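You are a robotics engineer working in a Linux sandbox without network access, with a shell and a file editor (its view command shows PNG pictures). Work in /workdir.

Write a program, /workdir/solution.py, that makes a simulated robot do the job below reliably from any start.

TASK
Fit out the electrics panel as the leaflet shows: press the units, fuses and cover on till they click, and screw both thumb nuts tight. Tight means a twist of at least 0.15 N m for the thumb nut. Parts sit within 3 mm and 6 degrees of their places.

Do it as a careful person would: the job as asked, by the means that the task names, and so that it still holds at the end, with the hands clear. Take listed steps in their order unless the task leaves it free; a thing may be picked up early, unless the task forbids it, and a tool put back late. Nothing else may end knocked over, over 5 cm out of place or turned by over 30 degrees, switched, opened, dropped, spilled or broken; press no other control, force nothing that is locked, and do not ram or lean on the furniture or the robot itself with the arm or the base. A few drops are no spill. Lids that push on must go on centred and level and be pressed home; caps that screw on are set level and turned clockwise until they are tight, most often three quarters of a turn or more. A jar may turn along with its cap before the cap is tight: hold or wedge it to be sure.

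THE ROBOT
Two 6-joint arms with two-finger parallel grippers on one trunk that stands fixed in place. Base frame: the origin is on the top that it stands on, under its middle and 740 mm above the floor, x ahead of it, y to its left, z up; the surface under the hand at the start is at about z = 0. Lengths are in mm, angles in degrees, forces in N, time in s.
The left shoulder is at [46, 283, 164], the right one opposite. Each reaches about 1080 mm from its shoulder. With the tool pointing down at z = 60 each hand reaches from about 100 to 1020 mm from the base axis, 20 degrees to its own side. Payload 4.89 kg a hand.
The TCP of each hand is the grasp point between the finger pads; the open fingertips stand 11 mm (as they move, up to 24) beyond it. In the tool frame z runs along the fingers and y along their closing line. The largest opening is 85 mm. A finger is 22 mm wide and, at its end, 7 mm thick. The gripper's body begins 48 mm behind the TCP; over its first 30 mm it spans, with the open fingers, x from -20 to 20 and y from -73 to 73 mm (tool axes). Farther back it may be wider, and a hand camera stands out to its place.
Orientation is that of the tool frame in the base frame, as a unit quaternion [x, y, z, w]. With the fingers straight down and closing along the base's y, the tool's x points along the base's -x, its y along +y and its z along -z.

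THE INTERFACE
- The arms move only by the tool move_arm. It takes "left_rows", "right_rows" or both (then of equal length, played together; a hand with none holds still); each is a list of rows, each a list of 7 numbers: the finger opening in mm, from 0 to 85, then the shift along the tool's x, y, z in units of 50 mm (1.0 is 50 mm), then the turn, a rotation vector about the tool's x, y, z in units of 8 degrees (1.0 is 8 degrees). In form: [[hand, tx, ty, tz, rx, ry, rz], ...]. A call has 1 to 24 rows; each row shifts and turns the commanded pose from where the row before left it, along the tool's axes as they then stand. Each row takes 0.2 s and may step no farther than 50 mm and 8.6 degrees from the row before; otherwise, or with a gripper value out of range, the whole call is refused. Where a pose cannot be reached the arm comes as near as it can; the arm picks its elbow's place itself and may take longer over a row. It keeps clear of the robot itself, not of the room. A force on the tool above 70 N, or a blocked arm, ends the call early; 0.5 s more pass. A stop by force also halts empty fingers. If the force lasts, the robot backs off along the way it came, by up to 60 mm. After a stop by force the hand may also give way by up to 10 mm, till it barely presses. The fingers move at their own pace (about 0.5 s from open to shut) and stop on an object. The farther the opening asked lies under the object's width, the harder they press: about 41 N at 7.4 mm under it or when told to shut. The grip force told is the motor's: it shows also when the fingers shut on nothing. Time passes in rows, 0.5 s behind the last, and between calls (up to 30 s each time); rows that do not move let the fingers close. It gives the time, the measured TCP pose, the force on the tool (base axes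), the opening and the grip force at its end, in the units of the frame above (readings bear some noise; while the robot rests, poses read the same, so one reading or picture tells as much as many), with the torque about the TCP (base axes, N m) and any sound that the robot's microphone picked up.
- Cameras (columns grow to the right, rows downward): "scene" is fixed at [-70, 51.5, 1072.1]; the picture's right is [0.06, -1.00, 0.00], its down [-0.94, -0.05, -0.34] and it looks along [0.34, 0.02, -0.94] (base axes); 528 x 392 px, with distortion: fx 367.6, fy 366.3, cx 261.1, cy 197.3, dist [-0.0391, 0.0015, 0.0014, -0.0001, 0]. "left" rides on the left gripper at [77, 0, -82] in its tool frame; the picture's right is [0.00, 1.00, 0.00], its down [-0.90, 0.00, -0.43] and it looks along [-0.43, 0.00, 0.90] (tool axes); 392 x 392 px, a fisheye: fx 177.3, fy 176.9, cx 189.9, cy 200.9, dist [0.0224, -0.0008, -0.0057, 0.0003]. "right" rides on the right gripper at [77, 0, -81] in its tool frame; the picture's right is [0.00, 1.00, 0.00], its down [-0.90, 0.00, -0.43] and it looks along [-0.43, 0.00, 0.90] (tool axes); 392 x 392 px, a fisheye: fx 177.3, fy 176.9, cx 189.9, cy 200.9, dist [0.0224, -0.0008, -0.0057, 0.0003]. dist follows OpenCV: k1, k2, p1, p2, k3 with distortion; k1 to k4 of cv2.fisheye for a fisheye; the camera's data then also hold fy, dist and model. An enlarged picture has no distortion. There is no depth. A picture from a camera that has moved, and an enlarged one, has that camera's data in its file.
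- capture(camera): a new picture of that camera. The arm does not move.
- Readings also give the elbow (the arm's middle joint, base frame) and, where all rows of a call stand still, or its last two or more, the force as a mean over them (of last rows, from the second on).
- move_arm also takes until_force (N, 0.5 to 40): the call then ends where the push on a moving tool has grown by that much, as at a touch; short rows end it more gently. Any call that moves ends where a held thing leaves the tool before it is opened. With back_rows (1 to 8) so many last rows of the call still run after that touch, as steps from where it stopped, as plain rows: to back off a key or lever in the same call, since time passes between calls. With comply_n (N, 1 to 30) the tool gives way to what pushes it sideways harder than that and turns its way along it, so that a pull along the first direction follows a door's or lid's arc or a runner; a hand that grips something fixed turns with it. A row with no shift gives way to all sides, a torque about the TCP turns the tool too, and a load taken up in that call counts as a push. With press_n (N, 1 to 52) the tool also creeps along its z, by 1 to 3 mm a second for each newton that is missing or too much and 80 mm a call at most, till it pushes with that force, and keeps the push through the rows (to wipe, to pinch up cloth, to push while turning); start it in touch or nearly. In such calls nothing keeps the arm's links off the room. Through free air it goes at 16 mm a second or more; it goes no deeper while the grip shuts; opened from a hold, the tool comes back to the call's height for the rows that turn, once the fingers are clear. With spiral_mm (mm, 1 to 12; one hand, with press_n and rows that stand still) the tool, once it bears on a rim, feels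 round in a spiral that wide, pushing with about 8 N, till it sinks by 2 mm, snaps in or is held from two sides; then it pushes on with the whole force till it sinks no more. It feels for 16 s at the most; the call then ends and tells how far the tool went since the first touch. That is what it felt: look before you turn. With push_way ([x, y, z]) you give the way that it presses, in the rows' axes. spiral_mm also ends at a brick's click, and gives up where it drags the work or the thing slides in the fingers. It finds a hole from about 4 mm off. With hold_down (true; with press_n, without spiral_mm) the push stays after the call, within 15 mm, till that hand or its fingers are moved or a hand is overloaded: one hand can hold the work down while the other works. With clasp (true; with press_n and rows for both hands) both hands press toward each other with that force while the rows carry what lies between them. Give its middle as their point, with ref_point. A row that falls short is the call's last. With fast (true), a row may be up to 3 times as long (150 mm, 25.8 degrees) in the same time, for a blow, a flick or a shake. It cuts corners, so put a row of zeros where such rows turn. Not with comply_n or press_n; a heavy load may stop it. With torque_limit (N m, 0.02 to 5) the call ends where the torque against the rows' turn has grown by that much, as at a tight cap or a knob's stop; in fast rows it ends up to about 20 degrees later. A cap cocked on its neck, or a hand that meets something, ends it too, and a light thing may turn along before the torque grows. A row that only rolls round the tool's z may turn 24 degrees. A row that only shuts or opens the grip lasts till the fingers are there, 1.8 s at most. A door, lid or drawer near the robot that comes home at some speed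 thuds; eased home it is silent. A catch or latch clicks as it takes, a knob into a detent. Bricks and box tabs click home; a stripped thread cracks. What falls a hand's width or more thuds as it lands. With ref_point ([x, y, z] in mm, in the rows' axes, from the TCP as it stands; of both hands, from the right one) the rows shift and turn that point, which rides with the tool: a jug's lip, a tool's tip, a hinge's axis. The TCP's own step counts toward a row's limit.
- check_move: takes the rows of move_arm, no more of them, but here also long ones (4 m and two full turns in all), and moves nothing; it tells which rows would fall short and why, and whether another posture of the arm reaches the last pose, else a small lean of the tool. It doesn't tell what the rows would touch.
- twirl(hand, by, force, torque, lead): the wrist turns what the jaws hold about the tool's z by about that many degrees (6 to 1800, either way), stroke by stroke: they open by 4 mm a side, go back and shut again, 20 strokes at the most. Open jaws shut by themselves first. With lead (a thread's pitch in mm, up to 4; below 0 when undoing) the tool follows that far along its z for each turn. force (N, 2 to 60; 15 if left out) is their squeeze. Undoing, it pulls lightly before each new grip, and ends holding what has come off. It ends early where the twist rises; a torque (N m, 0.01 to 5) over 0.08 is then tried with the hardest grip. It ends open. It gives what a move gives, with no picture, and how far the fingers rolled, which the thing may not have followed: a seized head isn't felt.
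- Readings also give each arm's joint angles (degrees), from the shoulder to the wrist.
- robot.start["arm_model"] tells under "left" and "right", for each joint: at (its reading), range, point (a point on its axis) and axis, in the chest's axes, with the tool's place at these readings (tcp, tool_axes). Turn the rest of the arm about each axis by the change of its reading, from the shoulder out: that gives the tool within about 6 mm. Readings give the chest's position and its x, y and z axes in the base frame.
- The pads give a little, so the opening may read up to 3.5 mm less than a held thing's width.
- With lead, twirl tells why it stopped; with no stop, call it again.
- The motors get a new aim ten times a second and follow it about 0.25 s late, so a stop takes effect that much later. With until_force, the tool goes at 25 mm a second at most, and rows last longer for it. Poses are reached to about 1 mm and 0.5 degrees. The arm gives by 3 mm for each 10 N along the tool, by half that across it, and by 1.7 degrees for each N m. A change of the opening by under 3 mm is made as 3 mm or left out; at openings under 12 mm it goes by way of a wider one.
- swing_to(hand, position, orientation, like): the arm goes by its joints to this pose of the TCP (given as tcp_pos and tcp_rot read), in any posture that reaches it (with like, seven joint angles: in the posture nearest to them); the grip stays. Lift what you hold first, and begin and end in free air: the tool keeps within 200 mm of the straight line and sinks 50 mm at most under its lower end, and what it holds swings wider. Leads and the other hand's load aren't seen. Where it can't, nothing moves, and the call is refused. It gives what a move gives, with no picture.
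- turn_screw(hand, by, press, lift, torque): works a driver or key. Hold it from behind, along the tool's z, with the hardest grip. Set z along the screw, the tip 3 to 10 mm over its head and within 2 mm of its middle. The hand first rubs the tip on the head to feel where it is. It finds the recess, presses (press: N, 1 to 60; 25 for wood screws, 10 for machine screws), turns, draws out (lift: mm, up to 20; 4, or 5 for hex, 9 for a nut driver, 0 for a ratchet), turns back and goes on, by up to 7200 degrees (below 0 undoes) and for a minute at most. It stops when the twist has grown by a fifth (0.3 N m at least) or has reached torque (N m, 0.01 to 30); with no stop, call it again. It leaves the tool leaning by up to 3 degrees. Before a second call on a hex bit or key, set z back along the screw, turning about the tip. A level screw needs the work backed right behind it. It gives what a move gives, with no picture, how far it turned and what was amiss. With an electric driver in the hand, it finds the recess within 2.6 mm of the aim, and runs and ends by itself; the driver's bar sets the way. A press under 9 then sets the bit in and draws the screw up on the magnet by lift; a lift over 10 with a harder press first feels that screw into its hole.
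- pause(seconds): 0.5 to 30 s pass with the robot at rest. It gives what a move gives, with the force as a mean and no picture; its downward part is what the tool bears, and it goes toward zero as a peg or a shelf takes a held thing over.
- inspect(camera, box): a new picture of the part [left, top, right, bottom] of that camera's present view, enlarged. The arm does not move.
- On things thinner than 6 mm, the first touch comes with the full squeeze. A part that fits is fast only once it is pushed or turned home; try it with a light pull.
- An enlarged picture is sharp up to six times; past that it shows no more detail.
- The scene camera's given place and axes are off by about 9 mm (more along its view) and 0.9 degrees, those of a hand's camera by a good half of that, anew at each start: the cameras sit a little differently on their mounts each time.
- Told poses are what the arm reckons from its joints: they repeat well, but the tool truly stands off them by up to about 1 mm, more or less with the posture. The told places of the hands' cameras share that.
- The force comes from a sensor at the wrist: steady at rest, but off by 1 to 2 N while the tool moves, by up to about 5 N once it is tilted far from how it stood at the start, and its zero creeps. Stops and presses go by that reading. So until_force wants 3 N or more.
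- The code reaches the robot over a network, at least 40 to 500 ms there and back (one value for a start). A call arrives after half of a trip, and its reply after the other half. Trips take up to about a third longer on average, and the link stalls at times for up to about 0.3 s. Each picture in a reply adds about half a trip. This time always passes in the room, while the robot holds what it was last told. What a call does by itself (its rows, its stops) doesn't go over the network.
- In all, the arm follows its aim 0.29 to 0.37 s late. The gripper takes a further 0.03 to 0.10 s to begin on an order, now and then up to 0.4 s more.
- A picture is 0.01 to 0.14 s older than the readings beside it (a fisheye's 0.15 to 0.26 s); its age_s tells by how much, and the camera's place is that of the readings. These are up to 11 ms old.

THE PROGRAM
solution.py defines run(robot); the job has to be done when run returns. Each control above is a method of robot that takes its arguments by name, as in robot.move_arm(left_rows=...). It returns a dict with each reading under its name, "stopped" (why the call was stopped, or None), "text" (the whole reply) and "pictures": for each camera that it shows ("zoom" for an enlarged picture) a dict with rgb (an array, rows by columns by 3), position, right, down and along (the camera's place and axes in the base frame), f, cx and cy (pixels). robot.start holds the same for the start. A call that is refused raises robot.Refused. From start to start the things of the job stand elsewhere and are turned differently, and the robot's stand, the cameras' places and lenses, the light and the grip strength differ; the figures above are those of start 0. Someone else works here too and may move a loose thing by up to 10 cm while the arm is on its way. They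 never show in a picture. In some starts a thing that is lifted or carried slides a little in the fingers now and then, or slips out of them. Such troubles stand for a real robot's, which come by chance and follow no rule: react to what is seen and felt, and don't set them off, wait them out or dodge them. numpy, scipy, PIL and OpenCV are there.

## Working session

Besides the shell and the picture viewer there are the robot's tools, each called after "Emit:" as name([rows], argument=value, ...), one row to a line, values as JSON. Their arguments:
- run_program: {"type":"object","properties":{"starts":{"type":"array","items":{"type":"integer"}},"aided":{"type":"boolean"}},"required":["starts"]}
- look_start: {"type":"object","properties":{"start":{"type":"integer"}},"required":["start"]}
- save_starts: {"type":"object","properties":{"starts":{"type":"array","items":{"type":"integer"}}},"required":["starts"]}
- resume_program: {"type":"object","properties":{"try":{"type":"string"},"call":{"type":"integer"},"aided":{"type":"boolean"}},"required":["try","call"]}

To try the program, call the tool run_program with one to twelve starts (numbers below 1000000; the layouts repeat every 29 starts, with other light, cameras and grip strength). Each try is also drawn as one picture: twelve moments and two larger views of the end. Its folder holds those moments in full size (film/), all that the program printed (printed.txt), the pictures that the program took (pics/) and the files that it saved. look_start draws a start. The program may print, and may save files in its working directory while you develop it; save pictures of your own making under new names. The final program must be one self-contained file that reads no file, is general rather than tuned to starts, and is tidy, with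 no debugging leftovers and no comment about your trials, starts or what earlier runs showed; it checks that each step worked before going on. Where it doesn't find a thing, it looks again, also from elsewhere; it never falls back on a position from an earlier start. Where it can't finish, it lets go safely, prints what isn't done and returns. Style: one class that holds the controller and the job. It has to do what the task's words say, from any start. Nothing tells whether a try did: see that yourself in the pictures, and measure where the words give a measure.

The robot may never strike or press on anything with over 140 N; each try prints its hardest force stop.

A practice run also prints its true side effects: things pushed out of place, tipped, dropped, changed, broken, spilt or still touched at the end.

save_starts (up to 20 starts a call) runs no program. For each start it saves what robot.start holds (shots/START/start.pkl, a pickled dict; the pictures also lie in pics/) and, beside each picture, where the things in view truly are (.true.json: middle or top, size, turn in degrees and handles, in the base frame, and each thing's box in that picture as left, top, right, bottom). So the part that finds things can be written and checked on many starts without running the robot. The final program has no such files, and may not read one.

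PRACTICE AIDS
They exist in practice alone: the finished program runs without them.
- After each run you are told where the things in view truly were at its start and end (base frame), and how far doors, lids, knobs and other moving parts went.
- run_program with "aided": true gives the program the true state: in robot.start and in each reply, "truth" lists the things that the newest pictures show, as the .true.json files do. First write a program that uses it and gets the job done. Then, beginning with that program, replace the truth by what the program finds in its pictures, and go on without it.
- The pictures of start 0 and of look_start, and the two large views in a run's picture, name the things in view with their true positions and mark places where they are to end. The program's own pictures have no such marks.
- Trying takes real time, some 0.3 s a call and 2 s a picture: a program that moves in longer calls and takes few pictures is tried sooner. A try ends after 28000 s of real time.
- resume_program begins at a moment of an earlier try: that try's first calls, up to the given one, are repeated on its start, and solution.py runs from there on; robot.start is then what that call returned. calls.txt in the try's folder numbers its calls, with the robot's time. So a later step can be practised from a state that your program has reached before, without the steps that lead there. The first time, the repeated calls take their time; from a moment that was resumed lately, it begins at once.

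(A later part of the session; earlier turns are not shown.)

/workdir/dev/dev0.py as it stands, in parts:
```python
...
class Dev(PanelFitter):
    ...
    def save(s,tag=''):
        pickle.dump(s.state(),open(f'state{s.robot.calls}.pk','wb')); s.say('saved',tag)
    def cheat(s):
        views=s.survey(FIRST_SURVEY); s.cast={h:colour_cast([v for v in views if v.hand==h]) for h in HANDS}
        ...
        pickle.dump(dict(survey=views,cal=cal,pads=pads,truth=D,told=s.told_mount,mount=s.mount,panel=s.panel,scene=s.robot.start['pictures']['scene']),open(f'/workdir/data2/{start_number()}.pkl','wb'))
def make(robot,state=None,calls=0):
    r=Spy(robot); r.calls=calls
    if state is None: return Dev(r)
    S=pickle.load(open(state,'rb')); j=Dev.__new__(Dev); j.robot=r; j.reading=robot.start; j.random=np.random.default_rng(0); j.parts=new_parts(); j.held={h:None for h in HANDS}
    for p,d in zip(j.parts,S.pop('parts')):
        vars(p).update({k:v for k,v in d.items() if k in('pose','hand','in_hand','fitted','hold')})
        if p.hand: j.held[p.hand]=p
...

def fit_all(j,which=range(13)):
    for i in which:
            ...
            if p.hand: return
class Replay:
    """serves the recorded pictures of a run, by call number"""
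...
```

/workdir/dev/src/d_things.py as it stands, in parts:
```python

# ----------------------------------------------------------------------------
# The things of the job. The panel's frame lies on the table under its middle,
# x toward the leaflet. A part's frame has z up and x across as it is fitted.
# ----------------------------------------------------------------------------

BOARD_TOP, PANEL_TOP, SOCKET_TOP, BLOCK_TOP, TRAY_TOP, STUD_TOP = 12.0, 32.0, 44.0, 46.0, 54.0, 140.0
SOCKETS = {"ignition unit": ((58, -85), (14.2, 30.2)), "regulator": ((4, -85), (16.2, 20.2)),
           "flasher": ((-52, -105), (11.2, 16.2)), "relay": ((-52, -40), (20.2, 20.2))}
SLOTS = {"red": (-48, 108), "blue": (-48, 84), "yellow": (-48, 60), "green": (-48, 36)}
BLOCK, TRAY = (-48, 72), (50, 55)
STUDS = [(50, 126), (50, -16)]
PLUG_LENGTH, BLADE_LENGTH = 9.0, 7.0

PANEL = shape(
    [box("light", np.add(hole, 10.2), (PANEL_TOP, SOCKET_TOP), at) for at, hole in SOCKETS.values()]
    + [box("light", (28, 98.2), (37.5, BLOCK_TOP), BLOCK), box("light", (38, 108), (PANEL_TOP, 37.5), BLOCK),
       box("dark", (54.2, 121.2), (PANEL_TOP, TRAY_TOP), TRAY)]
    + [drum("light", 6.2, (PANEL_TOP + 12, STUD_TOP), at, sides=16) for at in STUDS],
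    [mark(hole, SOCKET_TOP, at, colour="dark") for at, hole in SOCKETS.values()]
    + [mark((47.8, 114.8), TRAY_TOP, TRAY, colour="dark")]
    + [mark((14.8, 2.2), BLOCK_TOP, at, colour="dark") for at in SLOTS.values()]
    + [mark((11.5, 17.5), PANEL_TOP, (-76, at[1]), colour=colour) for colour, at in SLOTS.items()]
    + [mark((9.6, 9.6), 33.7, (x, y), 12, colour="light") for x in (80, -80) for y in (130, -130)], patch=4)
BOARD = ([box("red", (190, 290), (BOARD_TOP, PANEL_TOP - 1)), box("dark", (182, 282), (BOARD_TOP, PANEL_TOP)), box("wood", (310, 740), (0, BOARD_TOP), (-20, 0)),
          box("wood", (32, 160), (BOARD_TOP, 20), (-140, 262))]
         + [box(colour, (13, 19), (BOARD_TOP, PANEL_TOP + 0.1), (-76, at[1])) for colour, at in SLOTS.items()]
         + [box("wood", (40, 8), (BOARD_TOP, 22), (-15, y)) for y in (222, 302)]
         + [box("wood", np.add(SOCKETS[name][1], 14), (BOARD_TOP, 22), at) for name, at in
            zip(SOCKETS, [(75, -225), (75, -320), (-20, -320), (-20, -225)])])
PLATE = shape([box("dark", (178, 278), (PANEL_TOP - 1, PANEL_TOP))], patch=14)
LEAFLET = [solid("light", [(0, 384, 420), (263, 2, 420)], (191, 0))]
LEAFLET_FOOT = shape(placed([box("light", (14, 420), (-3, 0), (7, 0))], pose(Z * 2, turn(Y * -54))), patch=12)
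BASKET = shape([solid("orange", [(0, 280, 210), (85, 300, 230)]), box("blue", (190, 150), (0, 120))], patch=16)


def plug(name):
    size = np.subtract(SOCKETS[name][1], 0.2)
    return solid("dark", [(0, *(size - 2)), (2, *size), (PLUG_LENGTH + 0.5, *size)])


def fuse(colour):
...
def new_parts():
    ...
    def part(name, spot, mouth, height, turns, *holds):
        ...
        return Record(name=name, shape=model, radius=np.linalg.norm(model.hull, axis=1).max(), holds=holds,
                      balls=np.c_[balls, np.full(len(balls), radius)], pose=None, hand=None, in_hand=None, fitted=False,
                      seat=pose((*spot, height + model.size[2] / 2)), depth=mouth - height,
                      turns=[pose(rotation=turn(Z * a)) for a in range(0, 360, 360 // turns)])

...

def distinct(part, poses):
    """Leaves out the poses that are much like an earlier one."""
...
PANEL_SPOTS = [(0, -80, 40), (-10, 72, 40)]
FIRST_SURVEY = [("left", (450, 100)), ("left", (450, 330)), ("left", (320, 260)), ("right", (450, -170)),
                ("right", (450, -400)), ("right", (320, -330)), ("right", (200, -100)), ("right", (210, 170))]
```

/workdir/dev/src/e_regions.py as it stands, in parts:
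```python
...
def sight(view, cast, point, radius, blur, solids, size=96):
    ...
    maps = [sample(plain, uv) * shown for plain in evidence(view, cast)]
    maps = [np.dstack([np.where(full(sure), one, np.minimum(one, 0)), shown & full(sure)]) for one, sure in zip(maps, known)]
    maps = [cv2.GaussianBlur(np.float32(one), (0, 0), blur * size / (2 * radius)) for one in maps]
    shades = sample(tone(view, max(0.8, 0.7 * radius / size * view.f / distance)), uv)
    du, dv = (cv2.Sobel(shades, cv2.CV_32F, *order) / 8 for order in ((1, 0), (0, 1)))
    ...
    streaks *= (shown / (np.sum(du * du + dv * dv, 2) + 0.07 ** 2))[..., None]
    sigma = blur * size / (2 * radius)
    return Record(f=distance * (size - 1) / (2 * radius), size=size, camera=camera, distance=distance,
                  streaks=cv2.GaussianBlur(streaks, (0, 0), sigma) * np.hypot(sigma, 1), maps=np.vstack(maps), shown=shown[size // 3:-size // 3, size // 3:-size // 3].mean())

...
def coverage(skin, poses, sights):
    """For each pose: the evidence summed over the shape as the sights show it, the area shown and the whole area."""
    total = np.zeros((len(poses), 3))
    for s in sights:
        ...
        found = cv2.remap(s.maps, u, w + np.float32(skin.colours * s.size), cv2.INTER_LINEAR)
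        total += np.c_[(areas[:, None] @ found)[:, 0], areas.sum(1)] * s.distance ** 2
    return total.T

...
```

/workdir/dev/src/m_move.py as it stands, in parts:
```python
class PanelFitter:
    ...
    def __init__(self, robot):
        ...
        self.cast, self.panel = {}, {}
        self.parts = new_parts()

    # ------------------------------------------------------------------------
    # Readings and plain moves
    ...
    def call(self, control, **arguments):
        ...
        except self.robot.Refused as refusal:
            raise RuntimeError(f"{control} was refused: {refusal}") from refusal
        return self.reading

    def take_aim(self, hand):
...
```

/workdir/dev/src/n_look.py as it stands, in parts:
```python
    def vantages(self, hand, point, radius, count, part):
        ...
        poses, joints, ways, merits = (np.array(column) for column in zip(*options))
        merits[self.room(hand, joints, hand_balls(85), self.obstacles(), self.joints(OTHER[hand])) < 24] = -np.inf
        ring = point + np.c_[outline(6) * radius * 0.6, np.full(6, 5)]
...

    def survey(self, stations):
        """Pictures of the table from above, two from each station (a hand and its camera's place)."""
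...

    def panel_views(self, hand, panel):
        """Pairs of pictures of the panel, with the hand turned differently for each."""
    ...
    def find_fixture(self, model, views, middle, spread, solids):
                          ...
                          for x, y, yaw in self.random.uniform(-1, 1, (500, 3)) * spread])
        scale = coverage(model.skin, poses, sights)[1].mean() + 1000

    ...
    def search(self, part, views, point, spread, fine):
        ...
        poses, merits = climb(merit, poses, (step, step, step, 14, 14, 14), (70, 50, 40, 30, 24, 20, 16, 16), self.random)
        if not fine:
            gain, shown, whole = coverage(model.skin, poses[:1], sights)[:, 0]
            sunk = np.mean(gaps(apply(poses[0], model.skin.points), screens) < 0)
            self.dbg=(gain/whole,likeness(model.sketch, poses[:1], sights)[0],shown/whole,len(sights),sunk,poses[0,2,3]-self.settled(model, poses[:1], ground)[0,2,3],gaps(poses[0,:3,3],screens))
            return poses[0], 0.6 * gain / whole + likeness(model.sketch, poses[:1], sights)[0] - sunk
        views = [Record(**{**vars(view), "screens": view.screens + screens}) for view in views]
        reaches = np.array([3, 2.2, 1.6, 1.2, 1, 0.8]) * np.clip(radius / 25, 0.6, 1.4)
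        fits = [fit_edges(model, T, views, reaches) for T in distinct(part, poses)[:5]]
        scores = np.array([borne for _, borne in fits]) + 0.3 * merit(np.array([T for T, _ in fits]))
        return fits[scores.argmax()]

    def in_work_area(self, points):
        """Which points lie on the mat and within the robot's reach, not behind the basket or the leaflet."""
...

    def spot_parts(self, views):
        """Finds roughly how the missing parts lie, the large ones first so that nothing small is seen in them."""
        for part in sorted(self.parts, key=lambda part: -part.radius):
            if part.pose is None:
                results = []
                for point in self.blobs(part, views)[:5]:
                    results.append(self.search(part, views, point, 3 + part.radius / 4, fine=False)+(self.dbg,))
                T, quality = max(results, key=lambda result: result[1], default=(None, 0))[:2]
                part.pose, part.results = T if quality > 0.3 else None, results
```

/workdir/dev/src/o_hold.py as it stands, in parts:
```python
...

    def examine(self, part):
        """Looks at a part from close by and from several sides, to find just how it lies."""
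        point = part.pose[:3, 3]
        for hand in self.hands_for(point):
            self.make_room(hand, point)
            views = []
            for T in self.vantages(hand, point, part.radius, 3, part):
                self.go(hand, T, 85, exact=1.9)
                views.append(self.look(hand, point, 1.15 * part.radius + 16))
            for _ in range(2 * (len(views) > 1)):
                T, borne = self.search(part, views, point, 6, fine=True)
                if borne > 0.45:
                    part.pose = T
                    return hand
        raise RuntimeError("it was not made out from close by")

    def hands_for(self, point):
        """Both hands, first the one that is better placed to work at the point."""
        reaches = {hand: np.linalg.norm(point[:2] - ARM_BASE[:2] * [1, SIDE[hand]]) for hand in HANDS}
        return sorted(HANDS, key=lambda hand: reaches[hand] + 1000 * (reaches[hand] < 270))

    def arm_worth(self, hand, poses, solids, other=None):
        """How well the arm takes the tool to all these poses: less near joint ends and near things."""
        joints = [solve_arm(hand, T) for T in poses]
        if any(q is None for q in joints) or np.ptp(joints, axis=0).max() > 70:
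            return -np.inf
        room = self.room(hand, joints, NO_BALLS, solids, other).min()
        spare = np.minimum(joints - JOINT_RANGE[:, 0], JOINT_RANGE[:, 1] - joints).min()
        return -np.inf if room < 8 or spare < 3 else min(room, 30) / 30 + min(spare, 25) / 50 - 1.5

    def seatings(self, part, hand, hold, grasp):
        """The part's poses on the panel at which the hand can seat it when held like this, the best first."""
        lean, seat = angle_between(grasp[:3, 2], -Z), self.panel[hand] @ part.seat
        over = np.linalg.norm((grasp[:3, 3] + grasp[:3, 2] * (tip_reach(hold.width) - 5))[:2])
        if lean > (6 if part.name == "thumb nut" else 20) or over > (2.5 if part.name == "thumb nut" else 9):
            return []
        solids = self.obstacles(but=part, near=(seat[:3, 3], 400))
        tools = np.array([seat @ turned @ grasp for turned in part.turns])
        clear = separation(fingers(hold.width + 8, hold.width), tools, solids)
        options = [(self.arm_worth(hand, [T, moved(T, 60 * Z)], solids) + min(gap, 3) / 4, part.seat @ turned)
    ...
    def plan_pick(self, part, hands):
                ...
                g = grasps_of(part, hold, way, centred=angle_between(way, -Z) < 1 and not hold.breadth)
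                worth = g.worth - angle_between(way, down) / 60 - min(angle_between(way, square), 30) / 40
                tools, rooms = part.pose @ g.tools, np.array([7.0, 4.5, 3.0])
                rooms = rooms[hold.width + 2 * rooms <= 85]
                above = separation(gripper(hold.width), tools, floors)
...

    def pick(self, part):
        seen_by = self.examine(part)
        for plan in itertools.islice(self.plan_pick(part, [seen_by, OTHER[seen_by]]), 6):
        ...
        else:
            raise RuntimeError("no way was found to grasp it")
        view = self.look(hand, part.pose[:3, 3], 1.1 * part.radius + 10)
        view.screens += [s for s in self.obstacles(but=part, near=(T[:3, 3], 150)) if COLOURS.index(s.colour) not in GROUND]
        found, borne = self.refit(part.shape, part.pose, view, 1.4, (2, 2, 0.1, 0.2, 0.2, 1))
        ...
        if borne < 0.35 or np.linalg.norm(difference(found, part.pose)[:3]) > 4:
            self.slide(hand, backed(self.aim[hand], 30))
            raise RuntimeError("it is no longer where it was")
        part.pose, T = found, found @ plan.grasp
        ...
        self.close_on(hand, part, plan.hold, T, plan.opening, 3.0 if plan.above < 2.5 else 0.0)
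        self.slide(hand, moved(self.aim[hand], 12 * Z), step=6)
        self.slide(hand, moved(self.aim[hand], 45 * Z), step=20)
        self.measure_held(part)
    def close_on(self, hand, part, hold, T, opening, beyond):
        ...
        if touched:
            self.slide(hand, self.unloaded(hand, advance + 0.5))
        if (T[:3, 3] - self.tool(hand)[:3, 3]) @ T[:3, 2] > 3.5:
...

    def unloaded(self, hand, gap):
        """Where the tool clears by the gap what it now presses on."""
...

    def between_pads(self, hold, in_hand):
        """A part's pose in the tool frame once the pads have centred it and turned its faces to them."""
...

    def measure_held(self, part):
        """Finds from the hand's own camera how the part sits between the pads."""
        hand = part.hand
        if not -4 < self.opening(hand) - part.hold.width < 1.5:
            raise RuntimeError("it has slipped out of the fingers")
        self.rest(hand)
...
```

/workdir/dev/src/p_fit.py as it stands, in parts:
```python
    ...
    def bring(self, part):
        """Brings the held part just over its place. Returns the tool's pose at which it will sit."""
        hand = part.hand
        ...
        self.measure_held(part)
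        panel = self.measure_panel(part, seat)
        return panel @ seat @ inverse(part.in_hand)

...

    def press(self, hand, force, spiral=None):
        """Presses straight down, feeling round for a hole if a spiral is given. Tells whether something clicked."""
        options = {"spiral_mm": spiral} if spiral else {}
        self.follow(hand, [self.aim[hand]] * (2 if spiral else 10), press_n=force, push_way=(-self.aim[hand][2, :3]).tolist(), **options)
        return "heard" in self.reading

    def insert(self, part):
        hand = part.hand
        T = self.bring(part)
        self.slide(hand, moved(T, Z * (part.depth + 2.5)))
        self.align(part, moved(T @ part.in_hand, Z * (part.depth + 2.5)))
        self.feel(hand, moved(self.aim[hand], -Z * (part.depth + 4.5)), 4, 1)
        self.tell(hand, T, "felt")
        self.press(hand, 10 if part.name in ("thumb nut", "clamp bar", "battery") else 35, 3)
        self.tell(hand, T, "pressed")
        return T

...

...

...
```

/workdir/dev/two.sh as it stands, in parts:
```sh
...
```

```bash
cd /workdir/dev; cat t_search.py; python - <<'E'
p='/workdir/dev/src/n_look.py'; s=open(p).read()
s=s.replace("for part in sorted(self.parts, key=lambda part: -part.radius):","for part in sorted(self.parts, key=lambda part: -np.sort(part.shape.size)[1:].prod()):")
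s=s.replace('''        return fits[scores.argmax()]
''','''        T, borne = fits[scores.argmax()]
        gain, shown, whole = coverage(model.skin, T[None], sights)[:, 0]
        self.dbg=(borne,gain/whole,likeness(model.sketch, T[None], sights)[0],shown/whole,T[2,3]-self.settled(model, T[None], ground)[0,2,3])
        return T, borne
''')
open(p,'w').write(s)
E
cat > t_arb.py <<'E'
from devutil import *
G=load(); globals().update(G); np.set_printoptions(suppress=True,precision=2,linewidth=200); Q=[]
rng=np.random.default_rng(1)
for n in map(int,sys.argv[2:]):
    if not os.path.exists(f'/workdir/data/{n}.pkl'): continue
    D,j=offline(G,n); P=j.panel['right']; j.fixtures.update(panel=placed(PANEL.solids+BOARD,P))
    for t,V in D['close']:
        p=[p for p in j.parts if p.name==kind(t)][0]; c=np.array(t['centre'],float)
        T,b=j.search(p,V,c+rng.normal(0,2,3),6,True)
        if T is not None: Q.append((n,p.name,'true',np.linalg.norm(T[:3,3]-c),*j.dbg))
        if p.radius>50: continue
        others=[o for o in j.parts if o.name!=p.name and o.radius<1.5*p.radius]
        o=others[rng.integers(len(others))]
        a=rng.uniform(0,6.3); q=c+np.array([np.cos(a),np.sin(a),0])*p.radius*rng.choice([0,1.2]); 
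        T,b=j.search(o,V,q,6,True)
        if T is not None: Q.append((n,o.name,p.name,np.linalg.norm(T[:3,3]-c),*j.dbg))
pickle.dump(Q,open(sys.argv[1]+'.pk','wb'))
E
time bash two.sh t_arb.py
cat > t_q2.py <<'E'
import pickle,numpy as np
np.set_printoptions(suppress=True,precision=2,linewidth=200)
Q=sum([pickle.load(open(f'{c}.png.pk','rb')) for c in 'ab'],[])
sc=lambda q:q[4]+0.5*q[5]
T=sorted([q for q in Q if q[2]=='true'],key=sc); F=sorted([q for q in Q if q[2]!='true'],key=sc)[::-1]
print(len(T),len(F))
for q in T[:14]+[q for q in T[14:] if q[3]>3]+F[:16]: print(*q[:3],np.array(q[3:]),round(sc(q),2))
E
python t_q2.py
```

```text
from devutil import *
from sheet import sheet
G=load(); globals().update(G); np.set_printoptions(suppress=True,precision=1,linewidth=200)
ims=[];tags=[];B={};tt=[]
for n in map(int,sys.argv[2:]):
    D,j=offline(G,n); P=j.panel['right']; j.fixtures['panel']=placed(PANEL.solids+BOARD,P)
    for i,(t,V) in enumerate(D['close']):
        if len(V)<3: continue
        p=[p for p in j.parts if p.name==kind(t)][0]; c=np.array(t['centre']); t0=time.time()
        T,b=j.search(p,V,c+j.random.normal(0,2,3),4,True); tt.append(time.time()-t0)
        e=np.linalg.norm(T[:3,3]-c); a=angle_between(T[:3,2],Z)-t['tilt']
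        a=(a+90)%180-90 if p.name=='clamp bar' else a
        if e>3 or abs(a)>6: print(n,p.name,round(b,2),round(e,1),round(a),t['tilt']); ims.append(draw(G,[(p.shape,T)],V[0])); tags.append(f'{n} {b:.2f}')
        else: B.setdefault(p.name,[]).append(b)
print({k:(round(min(v),2),round(np.median(v),2)) for k,v in B.items()},np.mean(tt))
if ims: sheet(ims[:5],sys.argv[1],5,tags,310)
176 134
9 regulator true [ 1.78  0.72  0.1   0.63  1.   -1.32] 0.77
1 battery true [ 1.83  0.59  0.37  0.76  1.   -1.81] 0.78
21 thumb nut true [ 0.99  0.49  0.58  0.55  1.   -0.22] 0.78
7 regulator true [0.53 0.69 0.19 0.66 1.   0.01] 0.79
14 regulator true [ 1.59  0.75  0.09  0.66  1.   -0.92] 0.79
5 thumb nut true [1.55 0.55 0.48 0.76 1.   0.3 ] 0.79
9 flasher true [ 1.54  0.71  0.18  0.6   1.   -0.72] 0.8
3 relay true [ 1.25  0.68  0.26  0.7   1.   -0.24] 0.81
9 relay true [ 1.08  0.72  0.2   0.77  1.   -0.78] 0.82
10 relay true [ 0.73  0.77  0.14  0.72  1.   -0.48] 0.84
5 regulator true [ 1.45  0.77  0.18  0.69  1.   -0.81] 0.86
21 flasher true [ 0.96  0.78  0.18  0.59  1.   -0.19] 0.87
9 yellow fuse true [1.19 0.74 0.26 0.68 1.   0.38] 0.87
10 regulator true [ 0.77  0.79  0.16  0.57  1.   -0.81] 0.87
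9 blue fuse ignition unit [9.98 0.22 0.88 0.26 1.   4.37] 0.67
12 thumb nut relay [7.65 0.18 0.7  0.25 1.   0.47] 0.53
6 red fuse blue fuse [ 1.03  0.8  -0.65  0.68  1.   -0.18] 0.48
14 thumb nut relay [12.75  0.11  0.7   0.13  0.97 -0.21] 0.46
12 thumb nut regulator [15.88  0.19  0.53  0.38  1.    3.85] 0.46
16 green fuse red fuse [ 1.82  0.77 -0.64  0.67  1.    0.05] 0.45
4 blue fuse yellow fuse [ 1.95  0.79 -0.69  0.7   1.    0.03] 0.44
21 blue fuse red fuse [ 1.07  0.77 -0.66  0.7   1.    0.6 ] 0.44
16 green fuse blue fuse [ 2.18  0.74 -0.63  0.66  1.    0.94] 0.43
10 blue fuse red fuse [ 0.83  0.76 -0.66  0.69  1.    0.19] 0.43
4 red fuse blue fuse [ 0.41  0.75 -0.64  0.7   1.    0.24] 0.42
5 green fuse red fuse [ 0.84  0.76 -0.67  0.65  1.   -0.  ] 0.42
1 thumb nut relay [10.59  0.13  0.58  0.2   0.97 11.82] 0.42
5 red fuse green fuse [ 1.37  0.73 -0.65  0.66  1.   -0.55] 0.4
6 blue fuse yellow fuse [ 0.46  0.73 -0.68  0.64  1.    0.07] 0.39
5 blue fuse ignition unit [17.84  0.07  0.62  0.2   1.    4.67] 0.39
real	1m27.232s
user	2m20.755s
sys	0m1.942s
```

```bash
cd /workdir/dev; python - <<'E'
p='/workdir/dev/src/e_regions.py'; s=open(p).read()
s=s.replace('''the evidence summed over the shape as the sights show it, the area shown and the whole area."""
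    total = np.zeros((len(poses), 3))''','''the evidence summed over the shape as the sights show it, and the shape's area in them."""
    total = np.zeros((2, len(poses)))''')
s=s.replace('''        total += np.c_[(areas[:, None] @ found)[:, 0], areas.sum(1)] * s.distance ** 2
    return total.T''','''        total += np.array([np.sum(areas * found, 1), areas.sum(1)]) * s.distance ** 2
    return total''')
old=s[s.index("    maps = [np.dstack([np.where(full(sure)"):s.index("    shades = sample(")]
s=s.replace(old,'''    sigma = blur * size / (2 * radius)
    maps = [cv2.GaussianBlur(np.where(full(sure), one, np.minimum(one, 0)), (0, 0), sigma) for one, sure in zip(maps, known)]
''')
s=s.replace('''    sigma = blur * size / (2 * radius)
    return Record(f=distance''','''    return Record(f=distance''')
open(p,'w').write(s)

p='/workdir/dev/src/n_look.py'; s=open(p).read()
old=s[s.index("        if not fine:\n"):s.index("    def in_work_area")]
s=s.replace(old,'''        if not fine:
            sunk = np.mean(gaps(apply(poses[0], model.skin.points), screens) < 0)
            colour = np.divide(*coverage(model.skin, poses[:1], sights))[0]
            return poses[0], 0.6 * colour + likeness(model.sketch, poses[:1], sights)[0] - sunk
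        views = [Record(**{**vars(view), "screens": view.screens + screens}) for view in views]
        reaches = np.array([3, 2.2, 1.6, 1.2, 1, 0.8]) * np.clip(radius / 25, 0.6, 1.4)
        poses, borne = map(np.array, zip(*[fit_edges(model, T, views, reaches) for T in distinct(part, poses)[:5]]))
        best = np.argmax(borne + 0.3 * merit(poses))
        colour = np.divide(*coverage(model.skin, poses, sights))[best]
        return poses[best], min(borne[best] + 0.5 * colour, 2.4 * borne[best], 0.8 + 2 * colour)

''')
old=s[s.index("    def spot_parts"):]
s=s.replace(old,'''    def spot_parts(self, views):
        """Finds roughly how the missing parts lie, the large ones first so that nothing small is seen in them."""
        for part in sorted(self.parts, key=lambda part: -np.sort(part.shape.size)[1:].prod()):
            if part.pose is None:
                best = 0.3
                for point in self.blobs(part, views)[:5]:
                    T, quality = self.search(part, views, point, 3 + part.radius / 4, fine=False)
                    quality -= 0.2 * misses_at(part, point)
                    if quality > best:
                        best, part.pose, part.examined = quality, T, False
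                self.note_spot(part, best)

    def place_fixtures(self, views, panel):
        """Enters the panel with its board, and the leaflet and the basket that stand by it."""
        solids = placed(PANEL.solids + BOARD, panel)
        leaflet, _ = self.find_fixture(LEAFLET_FOOT, views, apply(panel, (166, 10, 0)), (16, 70, 4), solids)
        basket, _ = self.find_fixture(BASKET, views, apply(panel, (0, 530, 0)), (120, 60, 6), solids)
        self.fixtures.update(unseen=[], panel=solids, leaflet=placed(LEAFLET, leaflet), basket=placed(BASKET.solids, basket))

    def explore(self):
        """Finds the panel and what stands round it, calibrates both cameras on it, and finds the parts."""
        views = self.survey()
        self.cast = {hand: colour_cast([view for view in views if view.hand == hand]) for hand in HANDS}
        panel, quality = self.find_fixture(PLATE, views, np.array([340.0, -20, 0]), (110, 220, 20), STAND)
        self.say("plate", panel[:2, 3], round(quality, 2))
        if quality < 0.8:
            raise RuntimeError("the panel was not found")
        self.place_fixtures(views, panel)
        for hand in ("right", "left"):
            self.calibrate(hand, panel, self.panel_views(hand, panel))
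        for view in views:
            view.camera = view.tool @ self.mount[view.hand]
        self.place_fixtures(views, between(self.panel["left"], self.panel["right"], 0.5))
        self.keep(views)
        self.spot_parts(views)

    def find_again(self, part):
        """Looks for a part round where it was last, and if that fails for all loose parts all over the table."""
        point, part.last_at = part.last_at, None
        if point is not None:
            hand = self.hands_for(point)[0]
            self.spot_parts([self.look(hand, point, 150) for _ in self.tour(hand, point, 150, part)])
        if part.pose is None:
            views = self.survey()
            for other in self.parts:
                if not other.fitted:
                    other.pose = None
            self.spot_parts(views)
        if part.pose is None:
            raise RuntimeError("it is nowhere to be seen")
''')
old=s[s.index("    def survey(self"):s.index("    def panel_views")]
s=s.replace(old,'''    def tour(self, hand, point, radius, part):
        """Takes the hand to up to three vantages of a ball round the point, and yields at each."""
        self.make_room(hand, point)
        for T in self.vantages(hand, point, radius, 3, part):
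            if self.route(hand, solve_arm(hand, T)) is not None:
                self.go(hand, T, 85, exact=1.9)
                yield

    def survey(self):
        """Pictures of the whole table from above. Each further survey takes them from somewhat other places."""
        views, shift = [], self.random.uniform(-30, 30, 3) * self.surveyed
        self.surveyed = True
        for hand, place in STATIONS:
            under = np.array([*place, 0.0])
            self.make_room(hand, under)
            self.go(hand, self.camera_at(hand, under + 400 * Z + shift, 0), 85, exact=1.9)
            views += [self.look(hand, under + [30, aside, 0], 175) for aside in (-135, 135)]
        return views

''')
s=s.replace('''        merits[self.room(hand, joints, hand_balls(85)''','''        merits += self.random.normal(0, 8 * misses_at(part, point), len(merits))
        merits[self.room(hand, joints, hand_balls(85)''')
s=s.replace("scale = coverage(model.skin, poses, sights)[1].mean() + 1000","scale = coverage(model.skin, poses, sights)[1].mean() * np.mean([s.shown for s in sights] or 0) + 1000")
open(p,'w').write(s)

p='/workdir/dev/src/d_things.py'; s=open(p).read()
s=s.replace("FIRST_SURVEY = [","STATIONS = [").replace('''                ("right", (450, -400))''','''            ("right", (450, -400))''')
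s=s.replace("in_hand=None, fitted=False,\n","in_hand=None, fitted=False,\n                      examined=False, last_at=None, misses=[], clicks=name not in (\"battery\", \"clamp bar\", \"thumb nut\"),\n")
s=s.replace('''def distinct(part''','''def misses_at(part, point):
    """How often the part was looked for in vain at the point."""
    return sum(np.linalg.norm(point - miss) < part.radius + 5 for miss in part.misses)


def distinct(part''')
open(p,'w').write(s)

p='/workdir/dev/src/m_move.py'; s=open(p).read()
s=s.replace("        self.parts = new_parts()\n","        self.parts = new_parts()\n        self.surveyed = self.clicked = False\n")
s=s.replace('''from refusal
        return self.reading''','''from refusal
        self.clicked |= any(sound in str(self.reading.get("heard")) for sound in ("snap", "click"))
        return self.reading''')
open(p,'w').write(s)

p='/workdir/dev/src/o_hold.py'; s=open(p).read()
old=s[s.index("    def examine(self"):s.index("    def hands_for")]
s=s.replace(old,'''    def examine(self, part):
        """Looks at a part and its neighbours from close by and from several sides, to find just how they lie."""
        point = part.pose[:3, 3]
        doubts = misses_at(part, point)
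        group = [other for other in self.neighbours(part, 25) if not other.examined] + [part]
        for hand in self.hands_for(point)[::-1 if doubts == 2 else 1]:
            rounds = [[self.look(hand, one.pose[:3, 3], 1.15 * one.radius + 16) for one in group]
                      for _ in self.tour(hand, point, part.radius, part)]
            if len(rounds) > 1:
                break
        part.examined = False
        for one, views in zip(group, zip(*rounds)):
            for spread in (6, 12):
                T, quality = self.search(one, views, one.pose[:3, 3], spread, fine=True)
                self.note_exam(one, views, T, quality)
                if quality > (0.45 if doubts and one is part else 0.6):
                    one.pose, one.examined = T, True
                    break
        if not part.examined:
            part.misses.append(point)
            self.lose(part, point)
            raise RuntimeError("it was not made out from close by")
        return hand

    def neighbours(self, part, gap):
        """The other loose parts that may lie within the gap of this one, the nearest first."""
        def apart(other):
            return separation(part.shape.solids, part.pose[None], placed(other.shape.solids, other.pose))[0]

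        loose = [other for other in self.parts if other is not part and other.pose is not None and not other.fitted]
        return sorted([other for other in loose if apart(other) < gap], key=apart)

    def lose(self, part, point):
        """Forgets where the part is, but for the point that it was last at."""
        if part.hand:
            self.held[part.hand] = None
        part.pose, part.hand, part.last_at = None, None, np.array([*point[:2], 15.0])

''')
s=s.replace('''            self.slide(hand, backed(self.aim[hand], 30))
            raise RuntimeError("it is no longer''','''            self.slide(hand, backed(self.aim[hand], 30))
            raise RuntimeError("it is no longer''')
open(p,'w').write(s)
E
grep -n "shown" src/e_regions.py | head -20
```

```text
85:    shown = in_picture(view, uv, 1) & ~full(blind)
86:    shown[[0, -1]] = shown[:, [0, -1]] = False
87:    maps = [sample(plain, uv) * shown for plain in evidence(view, cast)]
93:    streaks *= (shown / (np.sum(du * du + dv * dv, 2) + 0.07 ** 2))[..., None]
95:                  streaks=cv2.GaussianBlur(streaks, (0, 0), sigma) * np.hypot(sigma, 1), maps=np.vstack(maps), shown=shown[size // 3:-size // 3, size // 3:-size // 3].mean())
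```

```bash
cd /workdir/dev; python - <<'E'
p='/workdir/dev/src/p_fit.py'; s=open(p).read()
old=s[s.index("    def press(self"):s.index("    def put_down")]
s=s.replace(old,'''    def press(self, hand, force, spiral=None):
        """Presses straight down, feeling round for a hole if a spiral is given."""
        options = {"spiral_mm": spiral} if spiral else {}
        self.follow(hand, [self.aim[hand]] * (2 if spiral else 12), press_n=force, push_way=(-self.aim[hand][2, :3]).tolist(), **options)

    def insert(self, part):
        """Puts the held part in its place and makes it fast."""
        hand = part.hand
        seat = self.bring(part)
        T, over = seat @ inverse(part.in_hand), Z * (part.depth + 2.5)
        self.slide(hand, moved(T, over))
        self.align(part, moved(seat, over))
        start, self.clicked = self.aim[hand], False

        def sunk():
            return part.depth - (self.tool(hand)[2, 3] - T[2, 3])

        self.feel(hand, moved(start, -over - 2 * Z), 4, 1)
        self.tell(hand, T, "felt")
        if part.clicks or sunk() < part.depth - 2:
            self.press(hand, 35 if part.clicks else 10, spiral=3 + 2 * (part.snags > 0))
            self.tell(hand, T, "pressed")
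        if part.clicks and not self.clicked and sunk() > 3:
            self.press(hand, 50)
            self.tell(hand, T, "pressed hard")
        entered = self.clicked if part.clicks else sunk() > (4 if part.name == "thumb nut" else part.depth - 6)
        if not entered:
            self.slide(hand, self.tool(hand))
            stuck = self.feel(hand, moved(self.aim[hand], 5 * Z), 8, 1)
            self.tell(hand, T, "pulled")
            if not stuck or not part.clicks:
                self.slide(hand, moved(self.aim[hand], over + 10 * Z), step=5)
                raise RuntimeError("it did not go in")
        tight = part.name != "thumb nut" or self.tighten(hand, T)
        self.let_go(part)
        if part.clicks and not self.clicked:
            self.press_home(hand, part, seat)
        if not (self.clicked and part.clicks or tight and self.sits(hand, part, seat)):
            raise RuntimeError("it does not sit right")
        part.pose, part.fitted = seat, True

    def tighten(self, hand, T):
        """Screws the held nut down. Tells whether it got tight."""
        for _ in range(6):
            stopped = self.call("twirl", hand=hand, by=1800, torque=0.25, lead=1.0)["stopped"]
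            self.tell(hand, T, "twirl")
            self.take_aim(hand)
            if stopped and "twist" in stopped:
                return True
        return False

    def press_home(self, hand, part, seat):
        """Presses with the shut fingertips on a part that stands in its place."""
        self.grip(hand, 0)
        T = pose(seat[:3, 3] + Z * (part.shape.size[2] / 2 + tip_reach(0)), self.aim[hand][:3, :3])
        self.slide(hand, moved(T, Z * (part.depth + 4)), exact=1.9)
        self.feel(hand, moved(T, -2 * Z), 4, 1)
        self.press(hand, 45)
        self.tell(hand, T, "pressed home")
        self.slide(hand, moved(self.aim[hand], 45 * Z), step=15)
        self.grip(hand, 60)

    def sits(self, hand, part, seat):
        """Whether the picture from the hand above it shows the part at its seat."""
        self.rest(hand)
        view = self.look(hand, seat[:3, 3], min(1.1 * part.radius + 10, 90))
        view.screens += [s for other in self.parts if other.fitted for s in placed(other.shape.solids, other.pose)]
        T, borne = self.refit(part.shape, seat, view, 1.4, (1, 1, 2, 0.5, 0.5, 1))
        part.pose = seat
        self.note("sits", part, view, T, borne)
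        return borne > 0.3 and np.linalg.norm(difference(T, seat)[:3]) < 2.6

    def let_go(self, part):
        hand = part.hand
        part.pose, part.examined = self.tool(hand) @ part.in_hand, False
        rise = 14 + tip_reach(0) - apply(part.in_hand, part.shape.hull)[:, 2].min()
        self.grip(hand, part.hold.width + 8)
        part.hand = self.held[hand] = None
        self.slide(hand, backed(self.tool(hand), rise), step=15)

''')
s=s.replace('''"""Brings the held part just over its place. Returns the tool's pose at which it will sit."""''','''"""Brings the held part just over its place. Returns the pose at which it will sit."""''')
s=s.replace('''        panel = self.measure_panel(part, seat)
        return panel @ seat @ inverse(part.in_hand)''','''        return self.measure_panel(part, seat) @ seat''')
s=s.replace('''        self.slide(hand, moved(T, 8 * Z), step=15)
        self.feel(hand, moved(T, -3 * Z), 4, 1.5)''','''        self.slide(hand, moved(T, 18 * Z), step=15)
        self.feel(hand, moved(T, -4 * Z), 4, 1.5)''')
s=s[:s.index("    def fit(self, part):")].rstrip()+"\n"
open(p,'w').write(s)

open('/workdir/dev/src/q_job.py','w').write('''
    # ------------------------------------------------------------------------
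    # The job
    # ------------------------------------------------------------------------

    def advance(self, part):
        """Takes the part one step on from wherever it is."""
        held = self.held["left"] or self.held["right"]
        if held and (held is not part or part.snags > 1):
            self.put_down(held)
        elif part.pose is None:
            self.find_again(part)
        elif not held:
            self.pick(part)
        elif self.seatings(part, part.hand, part.hold, inverse(part.in_hand)):
            self.insert(part)
        else:
            plan = self.plan_handover(part, -1.3 - 0.4 * part.picks)
            if plan:
                self.hand_over(part, *plan)
            else:
                self.put_down(part)

    def fit(self, part):
        """Goes on with a part till it is fitted or the tries are used up."""
        self.say("-----", part.name)
        for _ in range(30):
            try:
                self.advance(part)
            except (RuntimeError, ValueError, np.linalg.LinAlgError) as trouble:
                print(f"{part.name}: {trouble}")
                self.trouble()
                part.snags += 1
                for held in filter(None, list(self.held.values())):
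                    if not self.is_held(held):
                        self.lose(held, self.tool(held.hand)[:3, 3])
            self.save()
            if part.fitted:
                break
        return part.fitted

    def attempt(self, step, *arguments):
        """Tries a step up to three times. Tells whether it worked."""
        for _ in range(3):
            try:
                step(*arguments)
                return True
            except (RuntimeError, ValueError, np.linalg.LinAlgError) as trouble:
                print(f"{step.__name__}: {trouble}")
                self.trouble()
        return False

    def do_job(self):
        if self.attempt(self.explore):
            self.save()
            all(self.fit(part) for part in self.parts)
        for held in filter(None, list(self.held.values())):
            self.attempt(self.put_down, held)
        for hand in sorted(HANDS, key=lambda hand: self.joints(hand)[0]):
            self.attempt(self.park, hand)
        left = [part.name for part in self.parts if not part.fitted]
        print("Not fitted: " + ", ".join(left) if left else "The panel is fitted out.")


def run(robot):
    PanelFitter(robot).do_job()
''')

p='/workdir/dev/src/d_things.py'; s=open(p).read()
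s=s.replace("examined=False, last_at=None, misses=[],","examined=False, last_at=None, misses=[], picks=0, snags=0,")
open(p,'w').write(s)

p='/workdir/dev/src/o_hold.py'; s=open(p).read()
s=s.replace('''        if not -4 < self.opening(hand) - part.hold.width < 1.5:
            raise RuntimeError("it has slipped''','''        if not self.is_held(part):
            raise RuntimeError("it has slipped''')
s=s.replace('''    def measure_held(self''','''    def is_held(self, part):
        return self.opening(part.hand) > max(self.jaws[part.hand] + 1.5, part.hold.width - 10)

    def measure_held(self''')
s=s.replace('''    def pick(self, part):
''','''    def pick(self, part, may_clear=True):
        """Picks the part up, or else a neighbour that is in its way."""
''')
s=s.replace('''        else:
            raise RuntimeError("no way was found to grasp it")
''','''        else:
            neighbours = self.neighbours(part, 45)
            if may_clear and neighbours:
                return self.pick(neighbours[part.snags % len(neighbours)], may_clear=False)
            raise RuntimeError("no way was found to grasp it")
        self.say("plan", hand, plan.direct, round(plan.worth, 2), plan.hold.width, plan.grasp[:3, 3], T[:3, 2])
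''')
s=s.replace('''        self.slide(hand, moved(self.aim[hand], 12 * Z), step=6)
''','''        part.picks, part.snags = part.picks + 1, 0
        self.slide(hand, moved(self.aim[hand], 12 * Z), step=6)
''')
s=s.replace('''worth = g.worth - angle_between(way, down) / 60 - min(angle_between(way, square), 30) / 40
''','''worth = g.worth - angle_between(way, down) / 60 - min(angle_between(way, square), 30) / 40
                worth -= self.random.uniform(0, 0.4 * part.snags)
''')
s=s.replace('''self.unloaded(hand, advance + 0.5)''','''backed(self.tool(hand), advance + 0.5)''')
old=s[s.index("    def unloaded(self"):s.index("    def between_pads")]
s=s.replace(old,'')
open(p,'w').write(s)

p='/workdir/dev/dev0.py'; s=open(p).read()
old=s[s.index("    def cheat(s):"):s.index("def make(robot")]
s=s.replace(old,'''    def trouble(s):
        e=sys.exc_info()[1]; s.say('TROUBLE',repr(e)[:200],'|',' '.join(f.name for f in traceback.extract_tb(e.__traceback__)[1:]),s.reading.get('heard') or '')
        if not isinstance(e,RuntimeError): s.say(traceback.format_exc()[-600:])
        s.troubles=getattr(s,'troubles',0)+1
        if s.troubles>s.patience: raise SystemExit('too many troubles')
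    patience=12
    def note_spot(s,part,q):
        if part.pose is None: s.say('spot',part.name,'NONE'); return
        L=[t for t in s.robot.ever.values() if kind(t)==part.name]; e=min([np.linalg.norm(part.pose[:3,3]-t['centre']) for t in L],default=-1)
        if e>8 or q<0.45 or part.misses or part.picks: s.say('spot',part.name,round(q,2),part.pose[:3,3],f'err {e:.0f}')
    def note_exam(s,part,views,T,q):
        if T is None: s.say('exam',part.name,'NONE'); return
        s.say('exam',part.name,views[0].hand,f'q{q:.2f}',T[:3,3].round(),s.true(part,T),f'v{s.shots+1}'); s.shots+=1
        cv2.imwrite(f'v{s.shots:03d}_exam.jpg',np.hstack([draw(G,[(part.shape,T)],v) for v in views])[:,:,::-1])
    def keep(s,views):
        if s.robot.ever and start_number()<58:
            pickle.dump(dict(survey=[Record(**{**vars(v),'tones':{}}) for v in views],truth=list(s.robot.ever.values()),told=s.told_mount,mount=s.mount,panel=s.panel),open(f'/workdir/data2/{start_number()}.pkl','wb'))
''')
s=s.replace("if k in('pose','hand','in_hand','fitted','hold')","if k in('pose','hand','in_hand','fitted','hold','examined','last_at','misses','picks','snags')")
s=s.replace("j.held={h:None for h in HANDS}","j.held={h:None for h in HANDS}; j.surveyed=True; j.clicked=False")
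s=s.replace("s.say('saved',tag)","s.say('saved',tag)")
old=s[s.index("def fit_all"):s.index("class Replay")]
s=s.replace(old,'''def go_on(j,which=range(13)):
    all(j.fit(j.parts[i]) for i in which if not j.parts[i].fitted)
''')
open(p,'w').write(s)
E
cat > /workdir/solution.py <<'E'
import sys; sys.path.insert(0,'/workdir/dev')
from dev0 import *
def run(robot):
    try: make(robot).do_job()
    except SystemExit as e: print(e)
E
sed -i 's/^G=load(); globals().update(G)$/G=load(); G.pop("run"); globals().update(G)/' dev0.py
python -c "
import dev0"; cat > t_fx.py <<'E'
from devutil import *
G=load(); globals().update(G); np.set_printoptions(suppress=True,precision=1,linewidth=200)
for n in map(int,sys.argv[2:]):
    D,j=offline2(G,n); T={t['name']:t for t in D['truth']}; V=[v for v in D['survey'] if v.f>150]
    for v in V: v.camera=v.tool@j.told_mount[v.hand]
    P,q=j.find_fixture(PLATE,V,np.array([340,-20,0.]),(110,220,20),STAND); o=f"{n} plate {P[:2,3]-T['electrics panel']['centre'][:2]} {turn_of(P)[2]:.1f} q{q:.2f}"
    S=placed(PANEL.solids+BOARD,P)
    L,q=j.find_fixture(LEAFLET_FOOT,V,apply(P,(166,10,0)),(16,70,4),S); t=T['electrics leaflet']
    o+=f" | leaf {L[:2,3]-t['centre'][:2]} {turn_of(L)[2]-90-t['yaw']:.1f} q{q:.2f}"
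    B,q=j.find_fixture(BASKET,V,apply(P,(0,530,0)),(120,60,6),S); t=T.get('orange washing basket')
    if t: o+=f" | bask {B[:2,3]-t['centre'][:2]} {turn_of(B)[2]-90-t['yaw']:.1f} q{q:.2f}"
    print(o)
E
bash two.sh t_fx.py
```

```text
0 plate [ 2.3 -6.5] -0.2 q1.50 | leaf [-93.9  -2.7] -1.7 q1.66 | bask [0.9 1.7] 6.5 q0.74
1 plate [-0.3  1.8] 0.2 q1.55 | leaf [-92.4   5.8] -1.2 q1.49 | bask [ 0.7 -3.6] 0.1 q0.97
2 plate [5.2 3.2] 0.7 q1.81 | leaf [-90.8   4.4] -0.3 q1.80 | bask [ 8.1 -1.2] 0.3 q0.84
3 plate [-6.5  7.9] -0.4 q1.39 | leaf [-101.1   -0.1] -0.9 q1.67 | bask [-6.4  3.9] -0.8 q0.74
4 plate [-1.5  8.4] -1.3 q1.65 | leaf [-98.1  20.1] -1.0 q1.74 | bask [7.1 1.9] -3.0 q0.75
5 plate [-6.2 -2.5] 0.1 q1.66 | leaf [-101.1    0.7] 0.4 q1.45 | bask [-5.5 -1.2] 0.1 q0.55
6 plate [-1.4  1.1] 0.5 q1.72 | leaf [-97.4   6.8] -0.6 q1.64 | bask [ 8.5 -1.9] -2.0 q0.73
7 plate [1.7 1.1] 1.1 q1.64 | leaf [-96.4   3.3] -0.0 q1.50 | bask [-2.   0.6] -0.4 q0.77
9 plate [2.5 2.4] -1.2 q1.52 | leaf [-94.2   2.9] -0.4 q1.75 | bask [ 4.2 -2.9] -1.8 q0.86
10 plate [ 0.9 -2.6] 0.9 q1.77 | leaf [-95.   -3.6] -0.7 q1.46 | bask [ 1.1 -6.6] 1.0 q0.88
12 plate [ 0.1 -4.4] 0.2 q1.52 | leaf [-92.3  -2.9] -2.6 q1.44 | bask [ 7.1 -8.7] 4.6 q1.10
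14 plate [-2.  -1.2] 0.1 q1.67 | leaf [-97.7  -2.4] -0.5 q1.83 | bask [ 0.9 -4.7] 0.2 q0.50
15 plate [ 9.5 -3.3] 0.5 q1.79 | leaf [-91.3  -5.9] -0.2 q1.76 | bask [  5.  -15.4] -0.2 q0.84
16 plate [3.4 6.2] 0.2 q1.70 | leaf [-91.7   8.7] -0.7 q1.72 | bask [8. 4.] -2.7 q0.65
17 plate [-3.1 -1.8] 1.3 q1.68 | leaf [-102.     0.2] 1.4 q1.43 | bask [-6.1  0. ] 1.9 q1.00
19 plate [ 3.  -3.7] -0.3 q1.67 | leaf [-92.9  -2. ] -0.8 q1.75 | bask [ 6.2 -3.9] 2.4 q0.99
21 plate [-3.4 -5.6] 0.8 q1.63 | leaf [-99.9  -2.1] -1.1 q1.82 | bask [-9.2 -7.4] 4.8 q0.74
```

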